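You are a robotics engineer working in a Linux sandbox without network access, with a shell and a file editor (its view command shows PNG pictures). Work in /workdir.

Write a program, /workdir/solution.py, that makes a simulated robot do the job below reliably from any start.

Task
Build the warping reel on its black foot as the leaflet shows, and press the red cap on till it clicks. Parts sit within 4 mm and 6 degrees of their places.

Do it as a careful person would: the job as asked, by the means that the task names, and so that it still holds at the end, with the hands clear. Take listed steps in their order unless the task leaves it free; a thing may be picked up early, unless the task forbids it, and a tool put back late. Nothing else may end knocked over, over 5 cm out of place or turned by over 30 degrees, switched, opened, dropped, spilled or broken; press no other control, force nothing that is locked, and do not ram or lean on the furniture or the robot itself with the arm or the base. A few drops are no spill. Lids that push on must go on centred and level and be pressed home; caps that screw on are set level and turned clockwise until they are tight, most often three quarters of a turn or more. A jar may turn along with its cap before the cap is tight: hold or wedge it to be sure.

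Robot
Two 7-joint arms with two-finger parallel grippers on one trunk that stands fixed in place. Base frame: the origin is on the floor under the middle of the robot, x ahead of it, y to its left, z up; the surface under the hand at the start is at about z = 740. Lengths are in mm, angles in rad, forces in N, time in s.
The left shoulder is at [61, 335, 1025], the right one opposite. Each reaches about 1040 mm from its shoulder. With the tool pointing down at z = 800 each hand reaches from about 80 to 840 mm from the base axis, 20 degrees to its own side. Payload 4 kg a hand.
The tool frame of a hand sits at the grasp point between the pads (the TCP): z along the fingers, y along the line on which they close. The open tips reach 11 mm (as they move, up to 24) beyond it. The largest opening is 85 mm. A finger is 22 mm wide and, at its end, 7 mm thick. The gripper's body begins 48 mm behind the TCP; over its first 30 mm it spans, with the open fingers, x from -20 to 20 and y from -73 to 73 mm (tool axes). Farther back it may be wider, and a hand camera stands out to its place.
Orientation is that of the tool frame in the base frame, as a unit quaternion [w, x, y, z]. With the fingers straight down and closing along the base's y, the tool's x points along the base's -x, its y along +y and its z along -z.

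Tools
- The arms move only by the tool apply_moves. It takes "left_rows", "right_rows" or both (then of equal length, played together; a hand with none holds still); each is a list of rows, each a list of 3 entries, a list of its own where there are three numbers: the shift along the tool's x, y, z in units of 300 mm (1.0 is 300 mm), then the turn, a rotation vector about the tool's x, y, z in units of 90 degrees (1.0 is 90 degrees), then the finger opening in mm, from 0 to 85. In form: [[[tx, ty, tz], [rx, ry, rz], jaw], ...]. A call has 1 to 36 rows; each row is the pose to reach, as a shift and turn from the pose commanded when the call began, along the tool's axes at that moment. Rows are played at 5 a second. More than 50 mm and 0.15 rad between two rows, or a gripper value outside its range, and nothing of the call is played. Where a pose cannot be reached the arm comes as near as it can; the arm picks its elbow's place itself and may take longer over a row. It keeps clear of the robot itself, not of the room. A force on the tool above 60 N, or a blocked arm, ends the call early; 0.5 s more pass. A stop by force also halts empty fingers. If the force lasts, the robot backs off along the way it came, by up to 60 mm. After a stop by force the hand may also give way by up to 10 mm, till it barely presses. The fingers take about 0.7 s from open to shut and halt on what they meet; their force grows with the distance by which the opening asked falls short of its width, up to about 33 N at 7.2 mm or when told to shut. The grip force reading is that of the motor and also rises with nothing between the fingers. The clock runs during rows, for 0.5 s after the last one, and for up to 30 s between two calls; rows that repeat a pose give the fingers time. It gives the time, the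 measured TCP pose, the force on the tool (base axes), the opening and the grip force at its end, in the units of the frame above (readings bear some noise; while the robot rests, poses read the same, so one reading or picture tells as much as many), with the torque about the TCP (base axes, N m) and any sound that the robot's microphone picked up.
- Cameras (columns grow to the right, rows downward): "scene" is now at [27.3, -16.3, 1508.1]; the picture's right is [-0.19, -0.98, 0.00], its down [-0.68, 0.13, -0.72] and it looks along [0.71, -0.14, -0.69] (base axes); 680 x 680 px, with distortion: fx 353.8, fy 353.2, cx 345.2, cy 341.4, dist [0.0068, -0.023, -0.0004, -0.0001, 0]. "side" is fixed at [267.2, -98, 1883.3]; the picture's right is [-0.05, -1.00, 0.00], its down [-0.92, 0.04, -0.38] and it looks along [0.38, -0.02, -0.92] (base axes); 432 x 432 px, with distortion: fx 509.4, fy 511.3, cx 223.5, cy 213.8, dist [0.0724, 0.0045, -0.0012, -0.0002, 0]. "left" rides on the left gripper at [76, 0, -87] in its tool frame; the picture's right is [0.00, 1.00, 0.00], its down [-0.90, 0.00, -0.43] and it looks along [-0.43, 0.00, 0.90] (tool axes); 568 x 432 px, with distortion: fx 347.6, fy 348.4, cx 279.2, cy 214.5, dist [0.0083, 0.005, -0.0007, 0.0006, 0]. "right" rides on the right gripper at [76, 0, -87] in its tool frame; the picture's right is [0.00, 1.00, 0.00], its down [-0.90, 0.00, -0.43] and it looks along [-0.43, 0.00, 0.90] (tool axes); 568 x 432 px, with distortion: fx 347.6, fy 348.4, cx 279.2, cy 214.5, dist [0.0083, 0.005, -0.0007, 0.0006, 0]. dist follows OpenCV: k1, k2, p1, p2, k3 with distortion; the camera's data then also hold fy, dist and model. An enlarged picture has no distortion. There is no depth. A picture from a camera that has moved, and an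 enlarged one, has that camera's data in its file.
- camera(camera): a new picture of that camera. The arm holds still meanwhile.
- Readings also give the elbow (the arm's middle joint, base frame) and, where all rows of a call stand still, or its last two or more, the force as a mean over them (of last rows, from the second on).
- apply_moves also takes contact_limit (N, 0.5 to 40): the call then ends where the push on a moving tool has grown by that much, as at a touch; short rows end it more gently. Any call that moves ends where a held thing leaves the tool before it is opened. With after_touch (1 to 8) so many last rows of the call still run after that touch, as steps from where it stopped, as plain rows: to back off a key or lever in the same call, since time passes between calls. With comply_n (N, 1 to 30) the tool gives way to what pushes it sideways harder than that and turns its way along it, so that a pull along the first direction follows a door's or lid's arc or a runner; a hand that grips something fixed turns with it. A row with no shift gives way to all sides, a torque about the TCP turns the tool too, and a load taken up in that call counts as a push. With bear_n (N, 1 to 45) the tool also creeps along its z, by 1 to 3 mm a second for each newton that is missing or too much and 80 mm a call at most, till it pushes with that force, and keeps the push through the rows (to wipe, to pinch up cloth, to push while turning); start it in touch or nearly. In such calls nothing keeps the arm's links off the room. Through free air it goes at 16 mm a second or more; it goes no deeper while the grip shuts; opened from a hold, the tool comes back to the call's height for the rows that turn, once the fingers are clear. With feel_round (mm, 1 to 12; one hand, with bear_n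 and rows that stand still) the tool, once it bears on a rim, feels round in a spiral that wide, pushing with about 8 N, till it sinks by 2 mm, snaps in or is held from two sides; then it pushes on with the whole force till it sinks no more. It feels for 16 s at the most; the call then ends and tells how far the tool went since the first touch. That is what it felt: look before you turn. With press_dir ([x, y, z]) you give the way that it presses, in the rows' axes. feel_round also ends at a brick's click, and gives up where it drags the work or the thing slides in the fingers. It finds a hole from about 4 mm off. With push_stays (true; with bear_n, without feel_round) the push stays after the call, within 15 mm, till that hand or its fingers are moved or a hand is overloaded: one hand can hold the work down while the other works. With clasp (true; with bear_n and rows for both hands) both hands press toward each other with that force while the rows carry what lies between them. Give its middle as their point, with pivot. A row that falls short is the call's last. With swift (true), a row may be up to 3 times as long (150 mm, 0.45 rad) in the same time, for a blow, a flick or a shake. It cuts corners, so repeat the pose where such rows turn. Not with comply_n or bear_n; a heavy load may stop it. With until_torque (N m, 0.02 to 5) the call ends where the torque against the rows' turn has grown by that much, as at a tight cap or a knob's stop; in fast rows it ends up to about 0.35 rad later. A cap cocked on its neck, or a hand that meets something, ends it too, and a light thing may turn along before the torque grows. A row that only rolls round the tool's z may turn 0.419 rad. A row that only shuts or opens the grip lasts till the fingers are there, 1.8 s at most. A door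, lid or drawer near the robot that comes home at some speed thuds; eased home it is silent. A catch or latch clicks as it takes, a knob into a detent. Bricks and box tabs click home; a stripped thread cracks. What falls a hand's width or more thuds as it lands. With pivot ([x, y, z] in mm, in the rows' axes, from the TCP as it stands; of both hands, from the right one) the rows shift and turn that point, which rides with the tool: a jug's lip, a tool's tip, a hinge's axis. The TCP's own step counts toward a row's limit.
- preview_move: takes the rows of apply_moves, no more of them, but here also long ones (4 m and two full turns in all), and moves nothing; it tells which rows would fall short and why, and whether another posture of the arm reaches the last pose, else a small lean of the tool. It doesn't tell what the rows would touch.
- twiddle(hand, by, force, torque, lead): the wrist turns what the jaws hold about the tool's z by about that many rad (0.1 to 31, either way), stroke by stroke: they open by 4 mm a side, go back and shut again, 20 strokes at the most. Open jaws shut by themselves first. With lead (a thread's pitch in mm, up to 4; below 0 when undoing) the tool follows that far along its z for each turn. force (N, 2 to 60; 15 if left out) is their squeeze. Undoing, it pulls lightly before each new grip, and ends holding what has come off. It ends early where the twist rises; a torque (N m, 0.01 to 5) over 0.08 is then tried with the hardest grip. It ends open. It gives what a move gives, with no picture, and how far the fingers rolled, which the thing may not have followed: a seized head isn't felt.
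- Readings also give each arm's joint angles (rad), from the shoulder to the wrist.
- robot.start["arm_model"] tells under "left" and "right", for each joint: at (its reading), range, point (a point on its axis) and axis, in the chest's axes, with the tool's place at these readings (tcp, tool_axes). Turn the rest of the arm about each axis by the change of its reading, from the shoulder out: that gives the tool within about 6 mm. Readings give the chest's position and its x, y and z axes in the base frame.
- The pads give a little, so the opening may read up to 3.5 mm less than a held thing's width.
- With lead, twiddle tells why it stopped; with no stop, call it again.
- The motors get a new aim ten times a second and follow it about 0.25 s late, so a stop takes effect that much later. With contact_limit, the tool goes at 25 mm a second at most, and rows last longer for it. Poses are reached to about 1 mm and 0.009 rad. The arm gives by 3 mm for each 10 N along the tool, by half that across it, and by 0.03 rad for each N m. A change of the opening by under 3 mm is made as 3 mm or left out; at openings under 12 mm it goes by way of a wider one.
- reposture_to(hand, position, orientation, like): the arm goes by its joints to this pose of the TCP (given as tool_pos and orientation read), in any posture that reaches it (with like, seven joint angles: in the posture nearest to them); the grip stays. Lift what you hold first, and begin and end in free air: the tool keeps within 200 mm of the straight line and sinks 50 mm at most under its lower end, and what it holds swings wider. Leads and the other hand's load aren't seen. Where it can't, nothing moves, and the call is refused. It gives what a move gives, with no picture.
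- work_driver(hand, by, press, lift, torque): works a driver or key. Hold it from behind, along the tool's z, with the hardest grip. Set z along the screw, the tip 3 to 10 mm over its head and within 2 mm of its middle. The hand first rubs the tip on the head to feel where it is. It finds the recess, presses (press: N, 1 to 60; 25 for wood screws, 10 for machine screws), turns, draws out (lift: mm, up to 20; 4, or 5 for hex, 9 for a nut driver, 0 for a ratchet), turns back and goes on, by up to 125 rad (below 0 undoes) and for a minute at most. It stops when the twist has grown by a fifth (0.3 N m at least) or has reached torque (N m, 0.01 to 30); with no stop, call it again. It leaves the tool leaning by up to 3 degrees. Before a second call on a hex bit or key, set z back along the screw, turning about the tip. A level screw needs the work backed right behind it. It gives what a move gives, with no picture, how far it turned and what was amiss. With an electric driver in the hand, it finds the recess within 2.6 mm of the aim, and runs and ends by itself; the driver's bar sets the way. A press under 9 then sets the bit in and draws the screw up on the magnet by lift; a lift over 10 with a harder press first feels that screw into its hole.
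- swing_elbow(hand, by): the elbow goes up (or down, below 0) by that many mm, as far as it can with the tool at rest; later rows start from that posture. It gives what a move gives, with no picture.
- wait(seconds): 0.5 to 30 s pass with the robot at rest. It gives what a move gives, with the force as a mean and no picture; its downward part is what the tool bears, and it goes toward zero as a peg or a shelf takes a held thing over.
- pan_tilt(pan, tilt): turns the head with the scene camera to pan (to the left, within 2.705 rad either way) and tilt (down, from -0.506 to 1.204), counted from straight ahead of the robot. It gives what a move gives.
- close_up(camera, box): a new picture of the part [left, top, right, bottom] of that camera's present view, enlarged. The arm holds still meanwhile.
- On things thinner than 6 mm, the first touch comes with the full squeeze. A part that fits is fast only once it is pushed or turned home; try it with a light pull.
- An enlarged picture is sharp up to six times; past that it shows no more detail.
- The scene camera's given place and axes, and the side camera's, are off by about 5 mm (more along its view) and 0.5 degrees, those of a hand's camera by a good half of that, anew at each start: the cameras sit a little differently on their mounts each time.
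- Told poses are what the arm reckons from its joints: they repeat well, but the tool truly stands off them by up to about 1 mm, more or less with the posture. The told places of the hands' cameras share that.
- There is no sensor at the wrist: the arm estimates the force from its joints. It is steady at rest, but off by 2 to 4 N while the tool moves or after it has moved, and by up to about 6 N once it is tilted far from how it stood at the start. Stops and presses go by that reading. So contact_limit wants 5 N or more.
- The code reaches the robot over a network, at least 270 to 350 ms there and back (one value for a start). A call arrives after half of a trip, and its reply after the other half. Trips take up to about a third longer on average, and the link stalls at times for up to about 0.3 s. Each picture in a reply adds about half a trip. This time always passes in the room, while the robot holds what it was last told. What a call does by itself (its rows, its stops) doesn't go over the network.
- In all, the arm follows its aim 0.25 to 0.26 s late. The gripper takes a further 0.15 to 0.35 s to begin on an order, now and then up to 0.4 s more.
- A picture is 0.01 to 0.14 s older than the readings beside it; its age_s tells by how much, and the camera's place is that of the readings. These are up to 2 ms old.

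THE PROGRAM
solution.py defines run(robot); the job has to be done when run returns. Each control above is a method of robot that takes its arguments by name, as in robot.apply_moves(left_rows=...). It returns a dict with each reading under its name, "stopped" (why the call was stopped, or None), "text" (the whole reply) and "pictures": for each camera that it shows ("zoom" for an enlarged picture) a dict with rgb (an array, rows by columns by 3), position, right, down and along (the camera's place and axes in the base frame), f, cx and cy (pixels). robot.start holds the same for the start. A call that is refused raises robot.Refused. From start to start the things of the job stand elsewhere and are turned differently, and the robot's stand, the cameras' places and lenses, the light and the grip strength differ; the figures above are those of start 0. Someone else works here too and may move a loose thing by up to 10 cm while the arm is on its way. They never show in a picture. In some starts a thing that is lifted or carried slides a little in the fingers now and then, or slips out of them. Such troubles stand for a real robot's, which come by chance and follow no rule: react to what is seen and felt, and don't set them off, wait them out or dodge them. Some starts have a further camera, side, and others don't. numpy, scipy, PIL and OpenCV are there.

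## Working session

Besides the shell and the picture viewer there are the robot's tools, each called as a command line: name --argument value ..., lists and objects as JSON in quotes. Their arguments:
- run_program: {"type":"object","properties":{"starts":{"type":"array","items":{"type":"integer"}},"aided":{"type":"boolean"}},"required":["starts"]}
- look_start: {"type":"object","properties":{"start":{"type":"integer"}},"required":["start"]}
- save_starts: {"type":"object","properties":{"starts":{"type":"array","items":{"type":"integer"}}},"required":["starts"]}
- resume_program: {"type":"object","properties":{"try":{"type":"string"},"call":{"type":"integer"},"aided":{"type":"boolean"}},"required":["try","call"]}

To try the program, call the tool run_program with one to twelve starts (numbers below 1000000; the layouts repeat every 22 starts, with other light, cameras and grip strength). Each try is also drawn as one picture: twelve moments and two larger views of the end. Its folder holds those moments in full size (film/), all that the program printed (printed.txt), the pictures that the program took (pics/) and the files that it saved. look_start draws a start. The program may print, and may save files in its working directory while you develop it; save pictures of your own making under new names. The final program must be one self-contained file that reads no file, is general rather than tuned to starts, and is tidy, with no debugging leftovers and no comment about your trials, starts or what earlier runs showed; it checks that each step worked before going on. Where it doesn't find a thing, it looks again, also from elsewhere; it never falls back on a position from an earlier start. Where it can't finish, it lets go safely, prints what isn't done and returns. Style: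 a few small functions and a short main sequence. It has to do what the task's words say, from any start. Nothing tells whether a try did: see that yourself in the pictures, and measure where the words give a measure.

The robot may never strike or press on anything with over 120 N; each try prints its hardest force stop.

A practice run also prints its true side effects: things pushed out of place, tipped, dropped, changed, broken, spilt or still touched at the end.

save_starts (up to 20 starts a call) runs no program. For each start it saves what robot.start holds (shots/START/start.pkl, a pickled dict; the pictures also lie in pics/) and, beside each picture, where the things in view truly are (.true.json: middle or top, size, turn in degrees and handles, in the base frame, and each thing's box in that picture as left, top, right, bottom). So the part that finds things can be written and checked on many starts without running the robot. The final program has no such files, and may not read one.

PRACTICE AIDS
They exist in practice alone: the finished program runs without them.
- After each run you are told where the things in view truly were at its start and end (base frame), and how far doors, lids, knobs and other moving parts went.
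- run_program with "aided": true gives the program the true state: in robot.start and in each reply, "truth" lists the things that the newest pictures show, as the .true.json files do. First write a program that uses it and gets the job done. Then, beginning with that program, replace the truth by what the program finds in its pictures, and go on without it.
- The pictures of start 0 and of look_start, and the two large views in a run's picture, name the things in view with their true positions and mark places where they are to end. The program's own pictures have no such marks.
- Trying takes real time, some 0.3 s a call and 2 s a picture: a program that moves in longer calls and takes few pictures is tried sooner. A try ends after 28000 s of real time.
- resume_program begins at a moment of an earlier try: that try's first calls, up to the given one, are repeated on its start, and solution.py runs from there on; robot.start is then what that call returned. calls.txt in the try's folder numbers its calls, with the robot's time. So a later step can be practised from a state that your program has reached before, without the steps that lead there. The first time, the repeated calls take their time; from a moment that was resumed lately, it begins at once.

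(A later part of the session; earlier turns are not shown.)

```bash
cd /workdir; cat dev/p5_grip.py dev/p6_bench.py
```

```text
# ---------------------------------------------------------------- choosing grips

HOVER = 42.0
BEST_TILT = {RING: 55, ARM: 35, STAVE: 28, CAP: 20}
TILTS = (-35, -28, -20, -8, 8, 20, 28, 35, 42, 48, 52, 55, 58)


def level_frame(thing):
    """The thing's pose, turned by quarter turns so that its z points most nearly up."""
    pose = thing.pose if thing.shape is ARM else thing.pose @ turn(z=bearing(thing.pose[2]))
    quarters = [turn(x, y) for x, y in ((0, 0), (180, 0), (90, 0), (-90, 0), (0, 90), (0, -90))]
    return max((pose @ quarter for quarter in quarters), key=lambda level: level[2, 2])


def low_grip(tilt, width, height, depth):
    """The tool's pose round a spot: the pads' lowest corner at a height, and their middle at a depth over it."""
    pose, slope = pointing(0, tilt), np.tan(np.radians(abs(tilt)))
    ahead = (min(depth / slope, 22 * np.hypot(1, slope) - depth * slope) - depth * slope) / 2 * np.sign(tilt)
    corner = carry(pose, (-11 * np.sign(tilt), 0, tip_reach(width)))
    return frame((-ahead, 0, height) - corner) @ pose


def grips(thing):
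    """The ways to take a part as it lies, each as a cost and the tool's pose in the part's own axes."""
    level = inv(thing.pose) @ level_frame(thing)
    on_end = thing.shape is not ARM and abs(level[2, 2]) > 0.9
    for heading in range(0, 360, 15 if on_end else 90):
        side = level @ turn(z=heading)
        length, width, height = np.abs(carry(inv(side), thing.shape.corners)).max(0)
        if width > 30 or (thing.shape is not ARM and abs(side[2, 1]) > 0.5):
            continue
        if height > 30:
            yield from ((0, side @ shift(z=height - 32) @ pointing(0, tilt) @ shift(z=-6)) for tilt in TILTS)
            continue
        backs = {ARM: ((0, 46), (1.5, 58), (3, 72), (5, 98)), STAVE: ((0, 44), (0, -44), (3, 0))}.get(
            thing.shape, ((0, 0),) if thing.shape is RING and on_end else ((0, 0), (1, 3), (1, -3), (3, 6), (3, -6)))
        for tilt, (cost, back), lift in product(TILTS, backs, (0, 1, 2, 3) if on_end else (0, 2)):
            tool = low_grip(tilt, 2 * width, min(0.275 * height, 2.2) + lift - height, min(height, 8))
            yield cost + 1.2 * lift, side @ shift(-back) @ tool


def variants(shape, pose):
    """All the poses that look the same as this one."""
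    flips = [pose, pose @ turn(x=180)] if shape in (RING, STAVE) else [pose]
    return [flip @ turn(z=spin) for flip in flips for spin in range(0, 360, 180 if shape is ARM else 15)]


def tilt_of(tool):
    """How far the fingers are tilted from straight down toward the camera's side."""
    return np.degrees(np.arctan2(tool[2, 0], -tool[2, 2]))


def awkwardness(hand, pose, rise):
    """The cost of coming down to a pose: for a rolled wrist, a stretched or cramped arm and slanting jaws."""
    if abs(pose[2, 1]) > 0.4 or not -42 < tilt_of(pose) < 72 or not (
            hand.reaches(pose) and hand.reaches(shift(z=rise + 8) @ pose)):
        return np.inf
    stretch = norm(pose[:3, 3] - WRIST_BEHIND * pose[:3, 2] - hand.shoulder)
    return (hand.facing(pose) / 50) ** 2 + max(stretch - 670, 380 - stretch, 0) / 25 + 4 * abs(pose[2, 1])


def crowding(hand, pose, opening, things, rise):
    """The cost of the things that the open hand passes on its way straight down to a pose."""
    gap = 7.0
    for z in (0, *np.linspace(9, rise, 2 + int(rise / 30))):
        gap = min(gap, hand.clearance(shift(z=z) @ pose, things, opening) + 6.5 * (z == 0))
        if gap < (7 if z == 0 else 1.5):
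            return np.inf
    return 1.5 * (7 - gap)


def cheapest(options, further_cost):
    """Of (cost, option), the least total cost and its option, working out further costs only where needed."""
    least, best = np.inf, None
    for cost, option in sorted(options, key=lambda option: option[0]):
        if cost >= least - 0.3:
            break
        total = cost + further_cost(option)
        least, best = (total, option) if total < least else (least, best)
    return least, best


class Goal:
    """A place to bring a part to: straight down from `rise` over it, with the camera on top if it is a seat."""

    def __init__(self, shape, pose, rise, is_seat):
        self.shape, self.pose, self.rise, self.is_seat = shape, pose, rise, is_seat
        self.variants = np.array(variants(shape, pose))

    def tilt_costs(self, tool):
        """For each variant of the goal, the cost of the tilt that the tool would have there."""
        tools = (self.variants @ tool).transpose(1, 2, 0)
        tilts, level = tilt_of(tools), np.abs(tools[2, 1]) < 0.3
        if self.is_seat:
            return np.where(level & (tilts > 14) & (tilts < 72), np.abs(tilts - BEST_TILT[self.shape]) / 5, np.inf)
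        return np.where(level & (tilts > -42) & (tilts < 62), 0.0, np.inf)

    def best(self, hand, tool, things):
        """The cost of bringing the part here with this grip, and the variant of the goal to take for it."""
        opening = width_across(self.shape, tool) + 10
        options = [(awkwardness(hand, pose @ tool, self.rise), pose)
                   for cost, pose in zip(self.tilt_costs(tool), self.variants)
                   if cost < np.inf and hand.reaches(aside(pose @ tool, 180, 70 * self.is_seat, self.rise))]
        return cheapest(options, lambda pose: crowding(hand, pose @ tool, opening, things, self.rise))


def best_grip(hand, thing, tools, goal, things, balked):
    """The cost and the best of these grips with which the hand can both take the part and bring it to the goal."""
    onward, options = {}, []
    for cost, tool in tools:
        cost += goal.tilt_costs(tool).min()
        if cost < np.inf and all(span(pose, thing.pose @ tool) > 40 for pose in balked):
            options.append((cost + awkwardness(hand, thing.pose @ tool, HOVER), tool))

    def further_cost(tool):
        alike = tuple(np.round([*tool[2], norm(tool[:2, 3])], 2))
        if alike not in onward:
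            onward[alike] = goal.best(hand, tool, things)[0]
        if onward[alike] == np.inf:
            return np.inf
        return onward[alike] + crowding(hand, thing.pose @ tool, width_across(thing.shape, tool) + 13, things, HOVER)

    return cheapest(options, further_cost)


# ---------------------------------------------------------------- the work bench

ORDER = (RING, ARM, ARM, STAVE, STAVE, STAVE, STAVE, ARM, ARM, CAP)


class Bench:
    """What is known of the things on the table, and the looks that keep it up to date."""

    def __init__(self, robot):
        self.robot, readings = robot, dict(robot.start)
        self.left, self.right = self.hands = Hand(robot, "left", readings), Hand(robot, "right", readings)
        self.head_picture = self.overview = self.table = self.foot = self.leaflet = self.rack = None
        self.head_correction = np.eye(4)
        self.built, self.loose, self.balked = [], [], []
        self.begun = self.looks = 0

    def parts(self, shape):
        return [part for part in self.built if part.shape is shape]

    def fixed(self):
        return [thing for thing in (self.foot, self.leaflet, self.rack, *self.built) if thing]

    def things(self, but=None):
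        return [thing for thing in self.fixed() + self.loose if thing is not but]

    def lacking(self):
        """The shapes of the parts that the reel still lacks, in their order."""
        return [shape for k, shape in enumerate(ORDER) if ORDER[:k].count(shape) >= len(self.parts(shape))]

    def next_shape(self):
        return next(iter(self.lacking()), None)

    def missing(self, shape):
        """How many parts of this shape are neither on the reel nor known to lie somewhere."""
        return ORDER.count(shape) - sum(part.shape is shape for part in self.built + self.loose)

    def strike_off(self, part):
        """Notes that a part is no longer where it was; from now on the next seat is in doubt."""
        (self.built if part in self.built else self.loose).remove(part)
        self.begun, self.looks = len(self.built) + 1, 0

    def in_doubt(self):
        """Whether the next part has been taken already, so that it may have got onto its seat."""
        return self.begun > len(self.built)

    def hands_for(self, point):
        return sorted(self.hands, key=lambda hand: norm(point - hand.shoulder))

    def on_axle(self, part):
        """Whether a part is well down the axle, where it would jam if it were simply pulled up."""
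        return (part.shape in (RING, ARM) and norm((part.at - self.foot.at)[:2]) < 8
                and part.at[2] < TABLE_Z + UPPER_CROSS - 10)

    def covering(self):
        """The topmost arm, if the next part is a stave and an upper arm lies over its seat."""
        if self.next_shape() is STAVE and is_covered(Thing(STAVE, self.seat().pose), self.built):
            return self.parts(ARM)[-1]
        return None

    def bring_in(self, hand):
        """Gets the other hand out of this one's way."""
        for other in self.hands:
            if other is not hand:
                other.park(self.things())

    def get_ready(self):
        """Gets a first overview, and sets all three cameras right by the foot."""
        self.find_fixtures()
        self.survey()
        for hand in self.hands:
            self.calibrate(hand)
        measured = self.foot.at.copy()
        self.survey()
        offset, eye = frame(measured - self.foot.at), View(self.head_picture).pose
        if norm(offset[:3, 3]) > 30:
            raise Trouble("the foot is not where it was")
        self.head_correction = inv(eye) @ offset @ eye @ self.head_correction
        self.table = carry(offset, self.table)
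        move_all(self.things(), offset)

    def find_fixtures(self):
        """Finds the table, the foot and the leaflet with the head's camera."""
        for hand in self.hands:
            if self.foot is None:
                hand.move(frame(hand.rest[:3, 3], hand.aim[:3, :3]))
                hand.straighten()
            hand.park(self.things())
        for pan, tilt in ((0, 0.85), (0.15, 0.7), (-0.15, 0.95)):
            self.left.note(self.robot.pan_tilt(pan=pan, tilt=tilt))
            self.head_picture = self.robot.camera(camera="scene")["pictures"]["scene"]
            view = View(self.head_picture, self.head_correction)
            self.table, self.foot = table_outline(view), find_foot(view)
            self.leaflet = self.foot and find_leaflet(view.keep_to(self.table), self.foot)
            if self.leaflet:
                return
        raise Trouble("the foot and the leaflet are not in sight")

    def calibrate(self, hand):
        """Works out how the hand's camera sits on its mount, from looks at the foot."""
        self.bring_in(hand)
        marks, sights = np.array([(0, 0, 12), (0, 0, AXLE_TOP - 8)]), []
        for swing, tilt, distance in ((0, 45, 300), (45, 58, 230), (0, 28, 290), (-45, 58, 230)):
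            for pose in hand.viewpoints(self.foot.at + 80 * UP, self.things(), (distance, distance + 40), swing,
                                        tilts=(tilt, tilt + 10)):
                hand.travel(pose, self.things(), pause=1)
                view = hand.view()
                guesses = [Thing(FOOT, frame(place)) for place in foot_places(view, self.foot)]
                foot = best_of(guesses, [view], [], (5, 5, 5, 0, 0, 0), 12)[0]
                if fit([foot], [view], [], (5, 5, 5, 1, 1, 0)) > 0.5:
                    sights.append((view.pose, carry(inv(view.pose) @ foot.pose, marks)))
                    self.foot.pose = shift(*foot.at[:2], TABLE_Z)
        if len(sights) < 2:
            raise Trouble(f"the {hand.name} hand's camera doesn't see the foot")

        def misses(values):
            correction, foot = shift(*values[:3]) @ turn(*values[3:6]), shift(*values[6:], TABLE_Z)
            errors = [(carry(inv(pose @ correction) @ foot, marks) - seen) / (0.5, 0.5, 0.8) for pose, seen in sights]
            return np.r_[np.ravel(errors), values[:6] / (2, 2, 3, 0.25, 0.25, 0.25)]

        values = least_squares(misses, np.r_[np.zeros(6), self.foot.at[:2]], loss="soft_l1").x
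        if np.abs(misses(values)).max() > 7:
            raise Trouble("the foot has moved between two looks")
        hand.correction = hand.correction @ shift(*values[:3]) @ turn(*values[3:6])
        self.foot.pose = shift(*values[6:], TABLE_Z)

    def head_view(self, points):
        """A picture of some points from the head's camera, with both hands away; the reel's pose follows it."""
        for hand in self.hands:
            hand.park(self.things())
        part = zoom_box(self.head_picture, View(self.head_picture).pose, points)
        view = View(self.robot.close_up(camera="scene", box=part)["pictures"]["zoom"], self.head_correction)
        self.follow_foot(view, [])
        self.follow_arms([view], [], 180)
        return view.keep_to(self.table)

    def hand_views(self, point, radius=None):
        """Two pictures of a place from a hand's camera, enlarged to a radius round it if one is given.

        Till a part has been taken, each further look comes from another side.
        """
        distances, sidestep = ((200, 250, 300, 350), 0.4) if radius else ((300, 350, 400), 0.25)
        swing, views = (0, 30, -30, 55, -55)[self.looks % 5], []
        self.looks += 1
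        for hand in self.hands_for(point):
            for pose in [] if views else hand.viewpoints(point, self.things(), distances, swing, sidestep):
                self.bring_in(hand)
                hand.travel(pose, self.things())
                views.append(hand.view(radius and ball(point, radius)).keep_to(self.table))
        return views

    def survey(self):
        """Looks over the whole table."""
        self.overview = self.head_view(box((400, 880), self.foot.at[1] + np.array([-560, 620]), (TABLE_Z,)))
        self.scan([self.overview], ARM)
        self.rack = find_rack(self.overview, [thing for thing in self.things(but=self.rack)
                                              if thing.shape is not STAVE or thing in self.built]) or self.rack
        for shape in (RING, CAP, STAVE):
            self.scan([self.overview], shape)

    def inspect(self, point, shape, close):
        """Looks at a place with a hand's camera, and notes the parts of this shape there."""
        radius = {RING: 75, CAP: 50}.get(shape) if close else None
        if views := self.hand_views(point, radius):
            if self.rack:
                refit(self.rack, views, self.things(but=self.rack), 8, (3, 3, 0, 0, 0, 1), 0.5)
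            self.scan(views, shape, point if radius or shape in (ARM, STAVE) else None)

    def scan(self, views, shape, focus=None):
        """Replaces what is known of the loose parts of this shape by what the views show.

        Close views that are aimed at a focus make sure of the parts that are there, or that they show whole.
        """
        def aimed_at(pose):
            return focus is not None and norm((pose[:3, 3] - focus)[:2]) < 60

        def whole(part):
            return all(view.shows(carry(part.pose, shape.skin)).mean() > 0.7 for view in views)

        seated = []
        if self.in_doubt() and shape is self.next_shape() and shape is not CAP:
            seated = self.check_seat(views, aimed_at(self.seat().pose))
        known = [thing for thing in self.things() if thing in self.fixed() or thing.shape is not shape]
        earlier = [old for old in self.loose if old.shape is shape]
        in_sight = [old for old in earlier if all(view.shows(ball(old.at, 12), known).any() for view in views)]
        wanted = ORDER.count(shape) - len(self.parts(shape))
        found = seated + (staves_in(self.rack, views, known + seated) if shape is STAVE and self.rack else [])
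        if len(found) < wanted:
            spot = {ARM: spot_arms, RING: spot_ring, CAP: spot_cap, STAVE: spot_lying_staves}[shape]
            found += spot(views, known + found, in_sight)
        for part in found:
            part.sure = aimed_at(part.pose) or (focus is not None and whole(part) and part not in seated)
            part.score = likeness([part], views, known)
        found += [old for old in earlier if not (old in in_sight and whole(old))
                  and all(norm(new.at - old.at) > 22 for new in found + self.parts(shape))]
        found.sort(key=lambda part: -part.score)
        self.loose = [thing for thing in self.loose if thing.shape is not shape] + found[:wanted]

    def take_stock(self):
        """Looks afresh at everything, and from close by at a seat that a part may have got onto."""
        count = len(self.built)
        self.survey()
        if self.in_doubt():
            self.inspect(self.seat().pose[:3, 3], self.next_shape(), True)
        if len(self.built) > count:
            self.survey()

    def check_seat(self, views, sure, seat=None):
        """Looks for the next part at its seat. If it surely sits right it counts to the reel, and else it is given."""
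        shape, seat = self.next_shape(), self.seat().pose if seat is None else seat
        found = spot_on_seat(shape, seat, views, self.fixed())
        for part in found if sure else ():
            spin = turn_of(inv(seat) @ part.pose)[2] * (shape is ARM)
            if (abs(part.at[2] - seat[2, 3]) < 5 and angle_between(part.pose[:3, 2], seat[:3, 2]) < 4
                    and (abs(spin) < 20 or not self.parts(ARM))):
                self.built.append(Thing(shape, seat @ turn(z=spin)))
                return []
        return found

    def check_staves(self):
        """Looks whether all the staves still stand, from close by if in doubt. One that doesn't is loose again."""
        view = self.head_view(ball(self.foot.at + 100 * UP, 230))
        for stave in self.parts(STAVE):
            others = self.things(but=stave)
            if not is_upright(stave, [view], others, 0.5) and (views := self.hand_views(stave.at)):
                if not is_upright(stave, views, others, 0.35):
                    self.strike_off(stave)
                    return self.scan(views, STAVE, stave.at)
        return None

    def follow_foot(self, view, others):
        """Brings the place of the reel up to date, unless the hand hides the foot."""
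        reel = [self.foot, *self.built]
        hidden = view.shows(carry(self.foot.pose, FOOT_RIM), reel + others).mean() < 0.3
        if hidden and view.hand and self.next_shape() is STAVE:
            return None
        for place in foot_places(view, self.foot):
            foot, *built = (Thing(thing.shape, frame(place - self.foot.at) @ thing.pose) for thing in reel)
            if refit(foot, [view], others + built, 12, (3, 3, 0, 0, 0, 0), 0.42):
                return move_all(reel, frame((foot.at - self.foot.at) * (1, 1, 0)))
        raise Trouble("the foot is not where it was")

    def follow_arms(self, views, others, spin=25):
        """Brings the turn of each arm of the reel up to date."""
        arms, staves = self.parts(ARM), self.parts(STAVE)
        if arms:
            search(arms + staves, views[:1], others + [self.foot], 0, spin)
        for side in range(min(len(arms), 2)):
            group = arms[side::2] + [stave for stave in staves if arms[side].gap([stave.at - 69 * UP]) < 0]
            rest = others + [part for part in (self.foot, *self.built) if part not in group]
            search(group, views, rest, 0, 3)
            fit(group, views, rest, (0, 0, 0, 0, 0, 1))

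    def seat(self):
        """Where the next part belongs."""
        shape, arms = self.next_shape(), self.parts(ARM)
        count = len(arms)
        if shape is STAVE:
            holes = (carry(arm.pose, (x, 0, 0))[:2] for arm in arms for x in (HOLE_X, -HOLE_X))
            hole = next(hole for hole in holes if all(norm(hole - stave.at[:2]) > 30 for stave in self.parts(STAVE)))
            return Goal(shape, shift(*hole, TABLE_Z + LOWER_CROSS + 69), 25, True)
        level = {RING: BOSS_TOP + 4, CAP: CAP_LEVEL, ARM: LOWER_CROSS if count < 2 else UPPER_CROSS}[shape]
        pose = shift(*self.foot.at[:2], TABLE_Z + level)
        if shape is ARM:
            yaw = bearing(arms[max(count - 2, 0)].pose[:3, 0]) + 90 * (count == 1) if count else self.first_yaw()
            pose = pose @ turn(z=yaw) @ turn(x=180 * (count % 2))
        return Goal(shape, pose, TABLE_Z + AXLE_TOP + 8 - Thing(shape, pose).lowest(), True)

    def first_yaw(self):
        """The turn for the lower cross that is clear of the leaflet and within the left hand's reach."""
        def cost(yaw):
            poses = [shift(*self.foot.at[:2], TABLE_Z + LOWER_CROSS) @ turn(z=yaw + side) for side in (0, 90)]
            room = min(Thing(ARM, pose).clearance([self.leaflet, *filter(None, [self.rack])]) for pose in poses)
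            tools = [pose @ shift(-53, 0, 18) @ pointing(0, 42) for pose in poses]
            return (30 - room) / 3 + sum(min(awkwardness(self.left, tool, 176), 50) for tool in tools)

        return min(range(-110, 0, 5), key=cost)

    def resting_places(self, shape):
        """Where a part can be put down: in the rack, or on the bare table in ways that may lead to a better grip."""
        for hole in RACK_HOLES if shape is STAVE and self.rack else ():
            if Thing(STAVE, self.rack.pose @ shift(*hole)).clearance(self.things(but=self.rack)) > 15:
                yield Goal(shape, self.rack.pose @ shift(*hole), 25, False)
        attitudes = {RING: [turn()], STAVE: [turn(y=90)], CAP: [turn(), turn(y=90)],
                     ARM: [turn(x=180 * (len(self.parts(ARM)) % 2)), turn(y=90)]}[shape]
        spots = sorted(product((470, 530), range(-400, 401, 100)), key=lambda at: abs(abs(at[1]) - 240) + at[0] / 2)
        for attitude in attitudes:
            yaws = (0,) if attitude[2, 2] > 0.9 and shape is not ARM else (0, 90, 180, 270, 45, 135, 225, 315)
            for yaw, side in product(yaws, (1, -1)):
                poses = (shift(*spot, TABLE_Z - Thing(shape, attitude).lowest()) @ turn(z=yaw) @ attitude
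                         for spot in spots if spot[1] * side > 0)
                yield from (Goal(shape, pose, HOVER, False) for pose in islice(filter(
                    lambda pose: self.is_bare(Thing(shape, pose)), poses), 1))

    def is_bare(self, thing):
        """Whether the table is bare under and round a thing."""
        ground = np.vstack([carry(thing.pose, thing.shape.skin) + step for step in ball(0, 30)])
        ground[:, 2] = TABLE_Z
        green = self.overview.sample(self.overview.colours["green"], self.overview.pixels(ground))
        return green.mean() > 0.97 and thing.clearance(self.things()) >= 30
```

```bash
cd /workdir; cat dev/p7_job.py dev/footer.py
```

```text
# ---------------------------------------------------------------- taking a part

def plan(bench, thing, seat, steps, others):
    """The hand, grip and goal of the first of so many moves that bring a part to its seat; None if there are none."""
    tools = list(grips(thing))
    for goal in bench.resting_places(thing.shape) if steps > 1 else [seat]:
        for hand in bench.hands_for((thing.at + goal.pose[:3, 3] * (steps > 1)) / (1 + (steps > 1))):
            tool = best_grip(hand, thing, tools, goal, others, bench.balked)[1]
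            if tool is not None:
                if steps == 1 or plan(bench, Thing(thing.shape, goal.pose), seat, steps - 1, others):
                    return hand, tool, goal
                break
    return None


def choose(bench):
    """The loose part to go on next, with its plan; None if it turns out to be on its seat.

    Parts that aren't known are looked for, also from elsewhere.
    """
    def rank(part):
        wrong_way_up = shape is ARM and abs(part.pose[2, 2] - seat.pose[2, 2]) > 0.3
        return part.clearance([bench.foot, *bench.built]) > 25, wrong_way_up, norm((part.at - bench.foot.at)[:2])

    shape, seat, count, hopeless = bench.next_shape(), bench.seat(), len(bench.built), []
    looks = chain([bench.survey], (partial(bench.inspect, np.array([x, bench.foot.at[1] + y, TABLE_Z]), shape, False)
                                   for y in (-250, 0, -500, 250, 500) for x in (780, 560)))
    while len(bench.built) == count:
        parts = [part for part in bench.loose if part.shape is shape and part not in hopeless]
        part = min(parts, key=rank, default=None)
        if (part is None or all(rank(part)[:2])) and bench.missing(shape) and (look := next(looks, None)):
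            look()
        elif part is None:
            raise Trouble(f"there is no {shape.name} that can be taken")
        elif not part.sure:
            in_rack = shape is STAVE and bench.rack and bench.rack.gap(part.corners()) < -5
            bench.inspect(carry(bench.rack.pose, (39, 0, 70)) if in_rack else part.at, shape, True)
            bench.loose = [other for other in bench.loose if other is not part]
        else:
            for steps in (1, 2, 3):
                if move := plan(bench, part, bench.seat(), steps, bench.things(but=part)):
                    return part, *move
            bench.balked.clear()
            if norm((part.at - seat.pose[:3, 3])[:2]) < 8:
                raise Trouble(f"a {shape.name} is stuck over its seat")
            hopeless.append(part)
    return None


def take(bench, hand, thing, tool):
    """Looks at the part once more from just over it, then grips and lifts it."""
    shape, others = thing.shape, bench.things(but=thing)
    bench.bring_in(hand)
    bench.balked.append(thing.pose @ tool)
    hand.opening = width_across(shape, tool) + 13
    hover = HOVER + 33 * (thing.corners()[:, 2].max() > (thing.pose @ tool)[2, 3] + 15)
    hand.travel(shift(z=hover) @ thing.pose @ tool, bench.things(), [thing.pose @ tool])
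    thing.sure = False
    if not refit(thing, [hand.view(thing.surroundings(16))], others, 5, (2, 2, 0.4, 0.5, 0.5, 2),
                 LEAST_SCORE[shape] - 0.07):
        raise Trouble(f"the {shape.name} is not where it was")
    target = thing.pose @ tool
    free = hand.move(shift(z=hover) @ target) and hand.feel((14 - hover) * UP, 10)
    if free:
        hand.settle(shift(z=14) @ target, 0.6)
        free = hand.feel(-14 * UP, 7, 12) or hand.pose[2, 3] < target[2, 3] + (5 if shape is ARM else 1.5)
    if not free:
        hand.move(shift(z=30) @ hand.aim)
        raise Trouble(f"something is in the way of the fingers at the {shape.name}")
    hand.set_fingers(0)
    if abs(hand.width - width_across(shape, tool) + 0.75) > 3.25:
        hand.set_fingers(width_across(shape, tool) + 13)
        hand.move(shift(z=HOVER) @ hand.aim)
        raise Trouble(f"the fingers missed the {shape.name}")
    grip = inv(hand.pose) @ thing.pose
    hand.held, hand.grip = thing, shift(y=-carry(grip, nearest_on_axis(shape, tool))[1]) @ grip
    bench.strike_off(thing)
    bench.balked.clear()
    lift(bench, hand)


def nearest_on_axis(shape, tool):
    """The point of the part's long axis that lies between the pads."""
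    return tool[:3, 3] * {ARM: (1, 0, 0), STAVE: (0, 0, 1)}.get(shape, (0, 0, 0))


def lift(bench, hand):
    """Lifts the part as far as nothing is over it, unless it is on the axle. A standing stave is drawn lengthwise."""
    part, things = hand.held, bench.things()
    if norm((part.at - bench.foot.at)[:2]) > 8:
        up = level_frame(part)[:3, 2] if part.shape is STAVE and abs(part.pose[2, 2]) > 0.9 else UP
        least = min(hand.clearance(hand.aim, things), 3) - 1.5
        way = next((z - 5 for z in range(10, 50, 5) if hand.clearance(frame(z * up) @ hand.aim, things) < least), 45)
        hand.move(frame(way * up) @ hand.aim, step=15)
    elif not bench.on_axle(part):
        hand.feel((TABLE_Z + AXLE_TOP + 10 - part.lowest()) * UP, 8)


def measure_held(hand, views, others=()):
    """Finds how the part sits in the fingers, where it may have slid. An arm can't roll between the flat pads."""
    shape, pad = hand.held.shape, carry(hand.pose, (0, 0, 12))
    slips = [(0, 0), (-5, 0), (5, 0), (-11, 0), (11, 0), (0, 5), (-5, 5), (5, 5), (0, 11)]
    guesses = [Thing(shape, shift(z=-sunk) @ turn(*angle * hand.pose[:3, 1], about=pad) @ hand.held.pose)
               for angle, sunk in slips]
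    slack = (2, 2, 2, 0 if shape is ARM else 3, 3, 2)
    best, score = best_of(guesses, views, others, slack, 6, axes=hand.held.pose[:3, :3])
    if score < 0.45:
        raise Trouble(f"the {shape.name} doesn't show in the fingers")
    hand.held.pose, hand.grip = best.pose, inv(hand.pose) @ best.pose


def let_go(hand):
    hand.held = None
    hand.set_fingers(round(hand.width) + 12)
    hand.move(hand.aim @ shift(z=-32), step=15)


def put_down(bench, hand, goals):
    """Puts the held part down at the first of these goals that the hand can get to, or leaves it on the axle."""
    part = hand.held
    if bench.on_axle(part):
        return let_go(hand)
    poses = (goal.best(hand, inv(hand.grip), bench.things())[1] for goal in goals)
    pose = next((pose for pose in poses if pose is not None), None)
    if pose is None:
        raise Trouble(f"there is no place to put the {part.shape.name} down")
    hand.travel(shift(z=25) @ pose @ inv(hand.grip), bench.things(), [pose @ inv(hand.grip)], pause=2)
    with suppress(Trouble):
        measure_held(hand, [hand.view(part.surroundings(10))])
    hand.move(shift(z=22) @ pose @ inv(hand.grip))
    hand.settle(shift(z=22) @ pose @ inv(hand.grip), 0.6)
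    hand.feel(-24 * UP, 6, 7)
    part.pose, part.sure = shift(*(part.at - pose[:3, 3])[:2]) @ pose, True
    bench.loose.append(part)
    let_go(hand)


# ---------------------------------------------------------------- putting a part on

def stand_by(bench, hand, over, mate):
    """A pose close to the one over the seat, and not yet tried, from which the camera sees what the part goes on."""
    around = mate + circle(11, 0, count=8)[:, :3]
    for way, swing in product((22, 30, 38, 46, 56, 68, 82), (180, 90, -90, 135, -135)):
        pose = aside(over, swing, way, 6)
        if (not any(solid.hides(around, hand.camera_pose(pose)[:3, 3], 1).any() for solid in hand.solids(pose))
                and hand.reaches(pose) and hand.clearance(pose, bench.things()) > 6
                and all(span(tried, pose) > 20 for tried in bench.balked)):
            bench.balked.append(pose)
            return pose
    raise Trouble(f"there is no place from which to see the seat of the {hand.held.shape.name}")


def measure_seat(bench, hand, views, seat):
    """The seat as the views show it, from the hole or the axle's tip that the part goes on."""
    shape = hand.held.shape
    bench.follow_foot(views[0], [hand.held])
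    bench.follow_arms(views, [hand.held])
    now = bench.seat().pose
    if shape is STAVE:
        outward = bearing(now[:3, 3] - bench.foot.at)
        mate, others = Thing(ARM_END, shift(*now[:2, 3], TABLE_Z + LOWER_CROSS) @ turn(z=outward)), []
    else:
        mate, others = Thing(AXLE_TIP, bench.foot.pose), bench.built
    if not refit(mate, views[1:], [hand.held, *others], 6, (1, 1, 2 if shape is STAVE else 0.3, 0, 0, 0), 0.35):
        raise Trouble(f"the seat of the {shape.name} doesn't show")
    spin = wrapped(bearing(now[:3, 0]) - bearing(seat[:3, 0]), 180) if shape is ARM and bench.parts(ARM) else 0
    return frame((*mate.at[:2], now[2, 3]), (turn(z=spin) @ seat)[:3, :3])


def line_up(bench, hand, goal):
    """Brings the held part exactly over its seat, and gives the seat."""
    part, seat = hand.held, goal.best(hand, inv(hand.grip), bench.things())[1]
    if seat is None:
        raise Trouble(f"the {part.shape.name} can't be brought to its seat with this grip")
    mate = seat[:3, 3] - 60 * UP if part.shape is STAVE else bench.foot.at + (AXLE_TOP - 6) * UP
    over = shift(z=goal.rise) @ seat @ inv(hand.grip)
    hand.travel(stand_by(bench, hand, over, mate), bench.things(), [over, seat @ inv(hand.grip)], pause=2)
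    views = [hand.view(), hand.view(np.vstack([ball(mate, 16), ball(part.at, 32 if part.shape is RING else 20)]))]
    measure_held(hand, views)
    seat = measure_seat(bench, hand, views, seat)
    bench.balked.clear()
    over = shift(z=goal.rise) @ seat @ inv(hand.grip)
    if not hand.move(shift(z=6) @ over, over):
        raise Trouble(f"the {part.shape.name} was held up over its seat")
    hand.settle(over)
    return seat


def line_up_on_axle(bench, hand):
    """Levels a held part that is on the axle already, raises it clear of its seat and turns it; gives the seat."""
    part, views = hand.held, [hand.view(), hand.view(ball(hand.held.at, 32))]
    measure_held(hand, views, bench.fixed())
    bench.follow_arms(views, [part])
    seat = min(bench.seat().variants, key=partial(span, part.pose))
    level = frame((*seat[:2, 3], part.at[2]), seat[:3, :3]) @ turn(z=turn_of(inv(seat) @ part.pose)[2])
    rise = max(seat[2, 3] + 21 - part.at[2], 2)
    for pose in (level, shift(z=rise) @ level, frame(level[:3, 3] + rise * UP, seat[:3, :3])):
        if not hand.feel_to(pose @ inv(hand.grip), 9):
            raise Trouble(f"the {part.shape.name} is stuck on the axle")
    return seat


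def lower_to(hand, seat, height, force, speed):
    """Lowers the held part to a height over its seat, feeling round for the hole where it catches on an edge."""
    for catches in range(3):
        way = (seat[:3, 3] - hand.held.at) * (0.7, 0.7, 1) + height * UP
        if way[2] > -2.5 or hand.feel(way, force, speed):
            return True
        left = hand.held.at[2] - seat[2, 3]
        if left < 5.5 or catches == 2 or (hand.held.shape is ARM and 8 < left < 22):
            break
        if left > 8:
            hand.press(9, feel_round=2 + catches)
            seat[:2, 3] = hand.held.at[:2]
    return left < 5.5


def lower(hand, seat):
    """Lowers the held part onto its seat, wriggling an arm into the other's notch; tells whether it got there."""
    entered, notch_down = hand.held.at[2] - seat[2, 3] - 34, hand.held.shape is ARM and bool(seat[2, 2] < 0)
    stages = [(entered, 7, 10)] if entered > 21 else [(21, 7, 10)] * notch_down
    stages += [(height, 10, 25) for height in np.arange(21, entered, 50)[::-1]]
    if not all(lower_to(hand, seat, *stage) for stage in stages):
        return False
    for height in (13, 5) if notch_down else ():
        hand.wriggle(hand.held.at[2] - seat[2, 3] - height)
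    return lower_to(hand, seat, -1.5, 7, 10)


def press_home(hand):
    """Presses the cap on till it clicks; where no click is heard, a light pull tells whether it is fast."""
    for force in (14, 22, 30):
        hand.press(force)
        if hand.heard & {"snap", "click"}:
            break
    hand.press(2)
    return bool(hand.heard & {"snap", "click"}) or not hand.feel(6 * UP, 6, 4)


def put_on(bench, hand):
    """Puts the held part on its seat, lets go, and checks that it is there: the cap by its click, the rest by sight."""
    shape, count = hand.held.shape, len(bench.built)
    seat = line_up_on_axle(bench, hand) if bench.on_axle(hand.held) else line_up(bench, hand, bench.seat())
    over = hand.aim
    hand.heard.clear()
    if not (lower(hand, seat) and (shape is not CAP or press_home(hand))):
        if not bench.on_axle(hand.held):
            hand.feel((over[2, 3] - hand.aim[2, 3]) * UP, 8)
        raise Trouble(f"the {shape.name} doesn't go home")
    let_go(hand)
    if shape is CAP:
        bench.built.append(Thing(shape, seat))
    else:
        bench.loose += bench.check_seat([hand.view(Thing(shape, seat).surroundings(18))], True, seat)
    if len(bench.built) == count:
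        raise Trouble(f"the {shape.name} doesn't sit right")


# ---------------------------------------------------------------- the job

def mend(bench):
    """Checks the staves before more goes over them, and takes off the arms over one that has to go in anew."""
    if STAVE not in bench.lacking():
        bench.check_staves()
    while arm := bench.covering():
        if not (move := plan(bench, arm, Goal(ARM, arm.pose, HOVER, True), 1, bench.things(but=arm))):
            raise Trouble("the upper cross can't be taken off again")
        hand, tool, _ = move
        take(bench, hand, arm, tool)
        put_down(bench, hand, bench.resting_places(ARM))


def fetch(bench):
    """Takes the next part with a grip that suits its seat, and gives the hand; None if the part is on its seat."""
    for _ in range(4):
        if not (choice := choose(bench)):
            return None
        part, hand, tool, goal = choice
        take(bench, hand, part, tool)
        if goal.is_seat:
            return hand
        put_down(bench, hand, chain([goal], bench.resting_places(part.shape)))
    raise Trouble(f"no good grip on the {bench.next_shape().name} was found")


def add_part(bench, failures):
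    """Puts the next part on the reel. After a failure it looks round again, or takes the part afresh."""
    hand, count = next((hand for hand in bench.hands if hand.held), None), len(bench.built)
    if hand and (failures % 3 == 0 or hand.held.shape is not bench.next_shape()):
        put_down(bench, hand, bench.resting_places(hand.held.shape))
    if not (hand and hand.held):
        if failures:
            bench.take_stock()
        if len(bench.built) > count:
            return
        mend(bench)
        hand = fetch(bench)
    if hand:
        put_on(bench, hand)


def persist(robot, step, tries):
    """Does a step, telling it how often it has failed, till it works; tells whether it did."""
    for failures in range(tries):
        try:
            step(failures)
            return True
        except (Trouble, robot.Refused) as trouble:
            print(trouble)
    return False


def stand_back(bench, hand, failures):
    """Lets go of what the hand still holds, on the table or else on what is under it, and clears the hand away."""
    if hand.held and not failures:
        put_down(bench, hand, bench.resting_places(hand.held.shape))
    if hand.held:
        hand.feel((TABLE_Z - hand.held.lowest()) * UP, 7)
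        let_go(hand)
    if failures:
        hand.move(shift(z=30) @ hand.aim)
    hand.park(bench.things())


def run(robot):
    bench = Bench(robot)
    if persist(robot, lambda failures: bench.get_ready(), 3):
        for _ in range(2 * len(ORDER)):
            if not (bench.lacking() and persist(robot, partial(add_part, bench), 10)):
                break
    for hand in bench.hands:
        persist(robot, partial(stand_back, bench, hand), 3)
    if bench.lacking():
        print("Not done:", ", ".join(shape.name for shape in bench.lacking()))


# ================================================================ DEV FOOTER
_MAXT=4; _DROPS=__DROPS__; _SAVE=__SAVE__; _STATE='__STATE__'
import time as _time, pickle as _pickle, traceback as _tb, inspect as _insp
_S = dict(n=0, bench=None, truth={}, t0=_time.time())
def _desc(t):
    return f"{t.shape.name or 'x'} {np.round(t.at,1).tolist()} yaw {bearing(t.pose[:3,0]):.1f} lean {np.round(np.degrees(np.arcsin(np.clip(t.pose[:2,2],-1,1))),1).tolist()}{'' if t.pose[2,2]>0 else ' DOWN'}"
def _log(*a):
    b=_S['bench']; print(f"[{b.left.readings.get('time',0):.0f}s #{_S['n']}]" if b else '', *a)
class _Robot:
    def __init__(s, r): s._r=r; s.start=r.start
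    def __getattr__(s, name):
        f=getattr(s._r,name)
        if not callable(f) or isinstance(f,type): return f
        def g(**k):
            r=f(**k); _S['n']+=1
            if 'truth' in r: _S['truth']=r['truth']
            if r.get('stopped'): _log('   stopped:',r['stopped'][:110])
            for key in r:
                if 'sound' in key or 'hear' in key: _log('   SOUND',repr(key),r[key],[l for l in r['text'].splitlines() if str(r[key]) in l])
            for p in r.get('pictures',{}).values(): p['call']=_S['n']
            return r
        return g
def _ov(tag, things, views, others=()):
    ims=[]
    for view in views:
        im=np.clip(view.rgb,0,255).astype(np.uint8)[:,:,::-1].copy()
        for t in things:
            P,_=visible_edges([t],view,[o for o in list(others)+list(things) if o is not t])
            for u,v in view.pixels(P): cv2.circle(im,(int(round(u*16)),int(round(v*16))),10,(255,255,0),-1,cv2.LINE_AA,4)
        ims.append(cv2.copyMakeBorder(im,0,max(0,440-im.shape[0]),0,0,cv2.BORDER_CONSTANT))
    h=min(i.shape[0] for i in ims)
    cv2.imwrite(f"ov_{_S['n']:03d}_{tag}.jpg",np.hstack([i[:h] for i in ims]),[1,88])
_names={id(v):k for k,v in list(globals().items()) if isinstance(v,Shape)}
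def _dump(tag, views, **extra):
    b=_S['bench']; T=lambda t:t and (_names[id(t.shape)],t.pose.copy(),t.sure)
    _pickle.dump(dict(tag=tag,views=[(v._call,v._corr,v._hand) for v in views],foot=T(b.foot),leaflet=T(b.leaflet),rack=T(b.rack),built=[T(t) for t in b.built],loose=[T(t) for t in b.loose],table=b.table,
        hands={h.name:(h.pose,T(h.held),h.grip,h.correction) for h in (b.left,b.right)},truth=_S['truth'],**extra),open(f"st_{_S['n']:03d}_{tag}.pkl",'wb'))
_vi=View.__init__
def _view_init(s,picture,correction=np.eye(4),hand=()):
    _vi(s,picture,correction,hand); s._call=np.array(picture['position']).tolist()+[picture['f'],picture['cx'],picture['cy']]; s._corr=correction; s._hand=(hand[0].pose,hand[0].shape.corners[:,1].max()*2-15) if len(hand) else None
View.__init__=_view_init
def _wrap(owner,name,after=None,before=None):
    f=owner[name] if isinstance(owner,dict) else getattr(owner,name)
    def g(*a,**k):
        if before: before(*a,**k)
        r=None
        try:
            r=f(*a,**k); return r
        finally:
            if after:
                try: after(r,*a,**k)
                except Exception: _tb.print_exc()
    if isinstance(owner,dict): owner[name]=g
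    else: setattr(owner,name,g)
_G=globals()
_wrap(Bench,'__init__',lambda r,b,*a:_S.update(bench=b))
_wrap(Bench,'find_fixtures',lambda r,b:_log('fixtures',_desc(b.foot),_desc(b.leaflet)))
_wrap(Bench,'calibrate',lambda r,b,h:_log('calib',h.name,np.round(h.correction[:3,3],2),np.round(turn_of(h.correction),2),_desc(b.foot)))
def _after_scan(r,b,views,shape,sure=None):
    _log('scan',len(views),shape.name,'' if sure is None else 'sure')
    if len(views)>1 or shape is STAVE: _ov('scan',b.things(),views)
    for t in b.loose+[b.rack]*(STAVE is shape and b.rack is not None):
        if t.shape is shape or t is b.rack: _log('     ',_desc(t),t.sure,round(likeness([t],views,b.things(but=t)),2))
_wrap(Bench,'scan',_after_scan,lambda b,views,shape,sure=None:_dump('scan_'+_names[id(shape)],views,shape=_names[id(shape)]))
def _after_fit(r,thing,views,others,*a,**k):
    who=_insp.stack()[2].function
    if who=='<genexpr>': who=_insp.stack()[3].function
    if who in ('take','measure_seat','calibrate','follow_foot','inspect'): _log('   fit',who,_desc(thing),r,round(likeness([thing],views,others),2))
    if who in ('take',): _ov(who,[thing],views,others); _dump(who,views,thing=(_names[id(thing.shape)],thing.pose))
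_wrap(_G,'refit',_after_fit)
def _after_best(r,guesses,views,others,*a,**k):
    who=_insp.stack()[2].function
    if who=='spot_on_seat':
        _log('   seated?',_desc(r[0]),round(r[1],2),round(colour_share(r[0],views,others),2))
        if _insp.stack()[4].function=='put_on': _ov('seated',[r[0]],views,others); _dump('seated',views,thing=(_names[id(r[0].shape)],r[0].pose))
_wrap(_G,'best_of',_after_best)
def _after_upright(r,stave,views,others,least):
    up,ln=Thing(STAVE,frame(stave.at)),Thing(STAVE,frame(stave.at)); search([up],views,others,2); sway(ln,views,others)
    a=fit([up],views,others,(1,1,0.5,0.5,0.5,0)); b=fit([ln],views,others,(1,1,0.5,2,2,0))
    _log('   upright?',r,len(views),np.round(stave.at[:2]),round(a,2),'lean',np.round(np.degrees(ln.pose[:2,2]),1),round(b,2),'glint',is_covered(stave,others) and [round(float(hole_light(stave,v)),2) for v in views])
    if not r or len(views)>1: _ov('upright',[ln],views,others)
    if stave is _S['bench'].parts(STAVE)[0] or len(views)>1: _dump('upright',views)
_wrap(_G,'is_upright',_after_upright)
def _tool(p): return f"at {np.round(p[:3,3],1).tolist()} head {wrapped(bearing(p[:3,1])+90):.0f} tilt {np.degrees(np.arccos(-p[2,2])):.0f}"
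_wrap(_G,'take',lambda r,b,h,t,tool:_log('took',h.name,h.width,_tool(h.pose),h.readings[h.name+'_joint angles']),lambda b,h,t,tool:_log('TAKE',_desc(t),_tool(t.pose@tool)))
def _before_held(h,views,o=()): _S['g0']=h.held.pose.copy(); _dump('held',views)
_wrap(_G,'measure_held',lambda r,h,views,o=():_log('held',_desc(h.held),'moved',np.round(h.held.at-_S['g0'][:3,3],1),np.round(turn_of(h.held.pose@inv(_S['g0'])),1),round(likeness([h.held],views,o),2)),_before_held)
_wrap(_G,'measure_seat',lambda r,b,h,views,seat:(_log('seat',r is not None and np.round(r[:3,3],1),_tool(h.pose),h.readings[h.name+'_joint angles']),_ov('seat',[h.held,b.foot]+b.built,views)))
_wrap(_G,'lower',lambda r,h,seat:_log('lowered:',r,'off',h.held and np.round(h.held.at-seat[:3,3],1),h.readings[h.name+'_ft_force']),lambda h,seat:_log('over: off',np.round(h.held.at-seat[:3,3],1)))
_wrap(_G,'let_go',lambda r,h:_log('   let go',np.round(h.pose[:3,3]-(_S['lg']@shift(z=-32))[:3,3],1)) if norm(h.pose[:3,3]-(_S['lg']@shift(z=-32))[:3,3])>2.5 else 0,lambda h:_S.update(lg=h.pose))
def _save(r,b,shape):
    T=lambda t:t and (_names[id(t.shape)],t.pose.copy(),t.sure)
    small=lambda p:{k:(np.zeros(v.shape,np.uint8) if k=='rgb' else v) for k,v in p.items()}
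    st={k:v for k,v in b.robot.start.items() if k not in ('pictures','truth')}; st['pictures']={k:small(v) for k,v in b.robot.start['pictures'].items()}
    b.left.note(b.robot.wait(seconds=0.5))
    d=dict(green=np.packbits(b.overview.colours['green']>0),ov=(b.overview.f,b.overview.centre,b.overview.pose,b.overview.rgb.shape),start=st,head=small(b.head_picture),hc=b.head_correction,table=b.table,foot=T(b.foot),leaflet=T(b.leaflet),rack=T(b.rack),built=[T(t) for t in b.built],loose=[T(t) for t in b.loose],
           hands={h.name:(h.aim,h.opening,h.correction) for h in (b.left,b.right)},n=_S['n'])
    import zlib; open(f"bench_{_S['n']}.z",'wb').write(zlib.compress(_pickle.dumps(d))); _log('SAVED',len(b.built),'built')
if _SAVE:
    _wrap(_G,'put_on',lambda r,b,h:h.held or _save(r,b,None)); _wrap(Bench,'get_ready',lambda r,b:_save(r,b,None))
if _STATE:
    import zlib,base64
    _D=_pickle.loads(zlib.decompress(base64.b64decode(_STATE))); _S['n']=_D['n']
    def _T(t):
        if not t: return None
        x=Thing(_G[t[0]],t[1]); x.sure=t[2]; return x
    def _restore(b):
        b.head_picture,b.head_correction,b.table=_D['head'],_D['hc'],_D['table']
        b.foot,b.leaflet,b.rack=_T(_D['foot']),_T(_D['leaflet']),_T(_D['rack']); b.built=[_T(t) for t in _D['built']]; b.loose=[_T(t) for t in _D['loose']]
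        if 'ov' in _D:
            v=b.overview=View.__new__(View); v.f,v.centre,v.pose,sh=_D['ov']; v.eye=v.pose[:3,3]; v.rgb=np.zeros(sh,np.uint8); v.colours={'green':np.unpackbits(_D['green'])[:sh[0]*sh[1]].reshape(sh[:2]).astype(np.float32)}
        for h in (b.left,b.right): h.aim,h.opening,h.correction=_D['hands'][h.name]
    Bench.get_ready=_restore
_play=Hand.play
def _drop_play(h,poses,**k):
    b=_S['bench']; n=len(b.built)
    if h.held and _DROPS.get(n) and {'travel','line_up'}<={f.function for f in _insp.stack()}:
        i=max(1,int(len(poses)*_DROPS[n].pop(0))); _play(h,poses[:i]); _log('DROP',_desc(h.held)); h.opening=round(h.width)+15
        h.held=None; _play(h,poses[i:i+2] or poses[-1:]); h.opening=0; _play(h,[h.aim]*3)
        raise Trouble('test drop')
    ok=_play(h,poses,**k)
    if 'bear_n' in k or k.get('contact_limit')==16: _log('   PRESS',{a:v for a,v in k.items() if a!='press_dir'},np.round(poses[-1][:3,3],1),np.round(h.pose[:3,3],1),h.readings[h.name+'_ft_force'],h.readings.get('the '+h.name+' tool went since the first touch'))
    elif not ok and h.readings['stopped'] and h.held: _log('   held at',np.round(h.held.at,1),h.readings[h.name+'_ft_force'])
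    elif not ok and not h.readings['stopped']:
        m=inv(poses[-1])@h.pose; _log('   MISSED',h.name,np.round(m[:3,3],1),np.round(turn_of(m),1),h.joints.tolist(),_tool(poses[-1]),len(poses))
    return ok
Hand.play=_drop_play
def _timed(owner,name):
    t=[]
    _wrap(owner,name,lambda r,*a,**k:(lambda d:d>1.5 and _log('   CPU',name,round(d,1)))(_time.process_time()-t.pop()),lambda *a,**k:t.append(_time.process_time()))
for _o,_n in ((_G,'plan'),(Hand,'travel'),(Bench,'scan'),(Hand,'viewpoints'),(_G,'measure_held'),(_G,'find_rack'),(Bench,'seat'),(_G,'stand_by')): _timed(_o,_n)
_ea=Hand.ease
def _ease(h,poses): e=_ea(h,poses); _S.setdefault('ease',[]).append(round(float(e),2)); return e
Hand.ease=_ease
def _after_travel(r,h,*a,**k):
    e=_S.pop('ease',[]); now=h.linkage.leeway(h.joints,[h.pose],0)[0]
    if len(e)>1 or now<0.4 or min(e,default=0)<0.35: _log('   travel',h.name,e,'now',round(now,2),h.joints.tolist())
_wrap(Hand,'travel',_after_travel)
_ti=Trouble.__init__
class _Abort(Exception): pass
def _trouble(s,*a):
    _ti(s,*a); _log('TROUBLE',*a); k=len(_S['bench'].built); _S.setdefault('tr',[]).append(k)
    if _S['tr'].count(k)>_MAXT: raise _Abort()
Trouble.__init__=_trouble
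_run=run
def run(robot):
    r=_Robot(robot)
    if _STATE: r.start={**_D['start'],**{k:v for k,v in robot.start.items() if k!='pictures'}}
    try: _run(r)
    except _Abort: pass
    finally: _log('END wall',round(_time.time()-_S['t0']),'cpu',round(_time.process_time()))
```

```bash
cd /workdir; ls; ls tries 2>/dev/null | tail -20; cat dev/brief2.sh; cat dev/mockall.sh; sed -n 1,80p dev/mc.py
```

```text
dev
dev_v1
pics
runs
shots
solution.py
start0
for d in runs/$1*/; do echo "== $d"; grep "^\[" $d/printed.txt | grep "TROUBLE\|stopped\|MISSED\|SOUND\|let go\|calib \|seated?.* 0\.[5-9][0-9]* [01]\.\|held \|lowered\|DROP\|END\|fit.*False\|PRESS" | grep -v "fit inspect" | sed 's/stopped in row/row/; s/: the force on the tool changed.*/ force/; s/; the commanded.*//; s/, .press_dir.*)\]}/}/; s/ yaw [-0-9.]* lean/ lean/' | cut -c1-140; done
cd /workdir; export OMP_NUM_THREADS=1 OPENBLAS_NUM_THREADS=1; (python3 dev/mock.py 0 1 2 3 4 5 7 8 -v > /tmp/mock1.txt 2>&1 &  python3 dev/mock.py 9 11 12 13 14 16 17 19 -v > /tmp/mock2.txt 2>&1; wait); cat /tmp/mock[12].txt | grep -v "take \|put " | awk '/reposture/ {printf "R "; next} /least/ && !/calib/ {printf "%s ", $NF; next} /calib/ {printf "%s | ", $3; next} /^start/ {printf "%s: ", $2; next} {print}'
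# Monte Carlo: winding of the wrist when an arm is fetched after a retry
import sys
src=open('/workdir/dev/mock.py').read().split("VERB=True")[0]; exec(src); VERB=False
rng=np.random.default_rng(0)
def follow(s,h,P,q=None):
    free=q is None; q=np.array(h.joints if q is None else q); L=h.linkage; drift=rng.normal()*0.012*free; prev=None
    for a,b in zip(P,P[1:]):
        n=np.linalg.svd(L.place(q)[2].T)[2][-1]; n=n*np.sign(n@prev if prev is not None else 1); prev=n
        q+=n*drift*min(span(a,b)/25,1.5)
        for pose in [between(a,b,k/3) for k in (1,2,3,3)]:
            tool,points,J=L.place(q); miss=np.r_[(pose-tool)[:3,3]/300,np.radians(turn_of(pose@inv(tool)))]
            q+=J@np.linalg.solve(J.T@J+0.001*np.eye(6),miss)
        lw=L.leeway(q,[b],0)[0]
        if h.held: s.least=min(s.least,lw)
        else: s.least0=min(s.least0,lw)
    s.r[h.name+'_joint angles']=q.round(3).tolist()
Fake.follow=follow; Fake.least0=9
def rep(s,hand,like,position,orientation):
    h=getattr(s.bench,hand); w,x,y,z=orientation; p=frame(position,Rotation.from_quat([x,y,z,w]).as_matrix()); s.t+=3
    l=s.least; s.follow(h,[p]*6,like); s.least=l; s.setpose(hand,p); s.reps+=[int(bool(h.held))]; return dict(s.r)
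rows=[]
for n in [int(a) for a in sys.argv[1:]]:
    m=make(n)
    if not m or not m[1].rack: continue
    r,b=m; Fake_rep=Fake.reposture_to; r.reposture_to=partial(rep,r); r.reps=[]
    b.built=[Thing(RING,shift(*b.foot.at[:2],770))]; b.loose=[t for t in b.loose if t.shape is not RING]
    loose0=[(t.shape,t.pose.copy()) for t in b.loose]; built0=list(b.built); out=[]
    for trial in range(4):
        rng=np.random.default_rng(n*10+trial)
        b.loose=[Thing(s,p) for s,p in loose0]; b.built=list(built0); b.balked=[]
        for h in b.hands: h.held=None; h.opening=40; r.setpose(h.name,h.rest); rep(r,h.name,[-0.6,0.1,0,1.9,0,0.9,0.1],h.rest[:3,3],np.roll(Rotation.from_matrix(h.rest[:3,:3]).as_quat(),1)); h.readings.update(r.r); h.aim=h.rest
        r.least=r.least0=9; r.reps=[]; t0=r.t; ok=True
        for k in range(2):
            b.looks=int(rng.integers(5))
            try:
                if rng.random()<0.5: b.hand_views(b.foot.at+43*UP)
                for t in b.loose: t.sure=rng.random()<0.3
                add_part(b,0)
            except Trouble as e: ok=str(e)[:22]; break
        out.append(f"{r.least:5.2f}/{r.least0:5.2f} {int(r.t-t0)}s{'R'*r.reps.count(0)}{'H'*r.reps.count(1)}{'' if ok is True else ' '+ok}"); rows.append((r.least,r.least0,r.t-t0))
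    print(n,' | '.join(out),flush=True)
rows=np.array(rows); print('SUM',len(rows),'loaded<0:',(rows[:,0]<0).sum(),'<0.2:',(rows[:,0]<0.2).sum(),'empty<0:',(rows[:,1]<0).sum(),'mean s',rows[:,2].mean().round())
```

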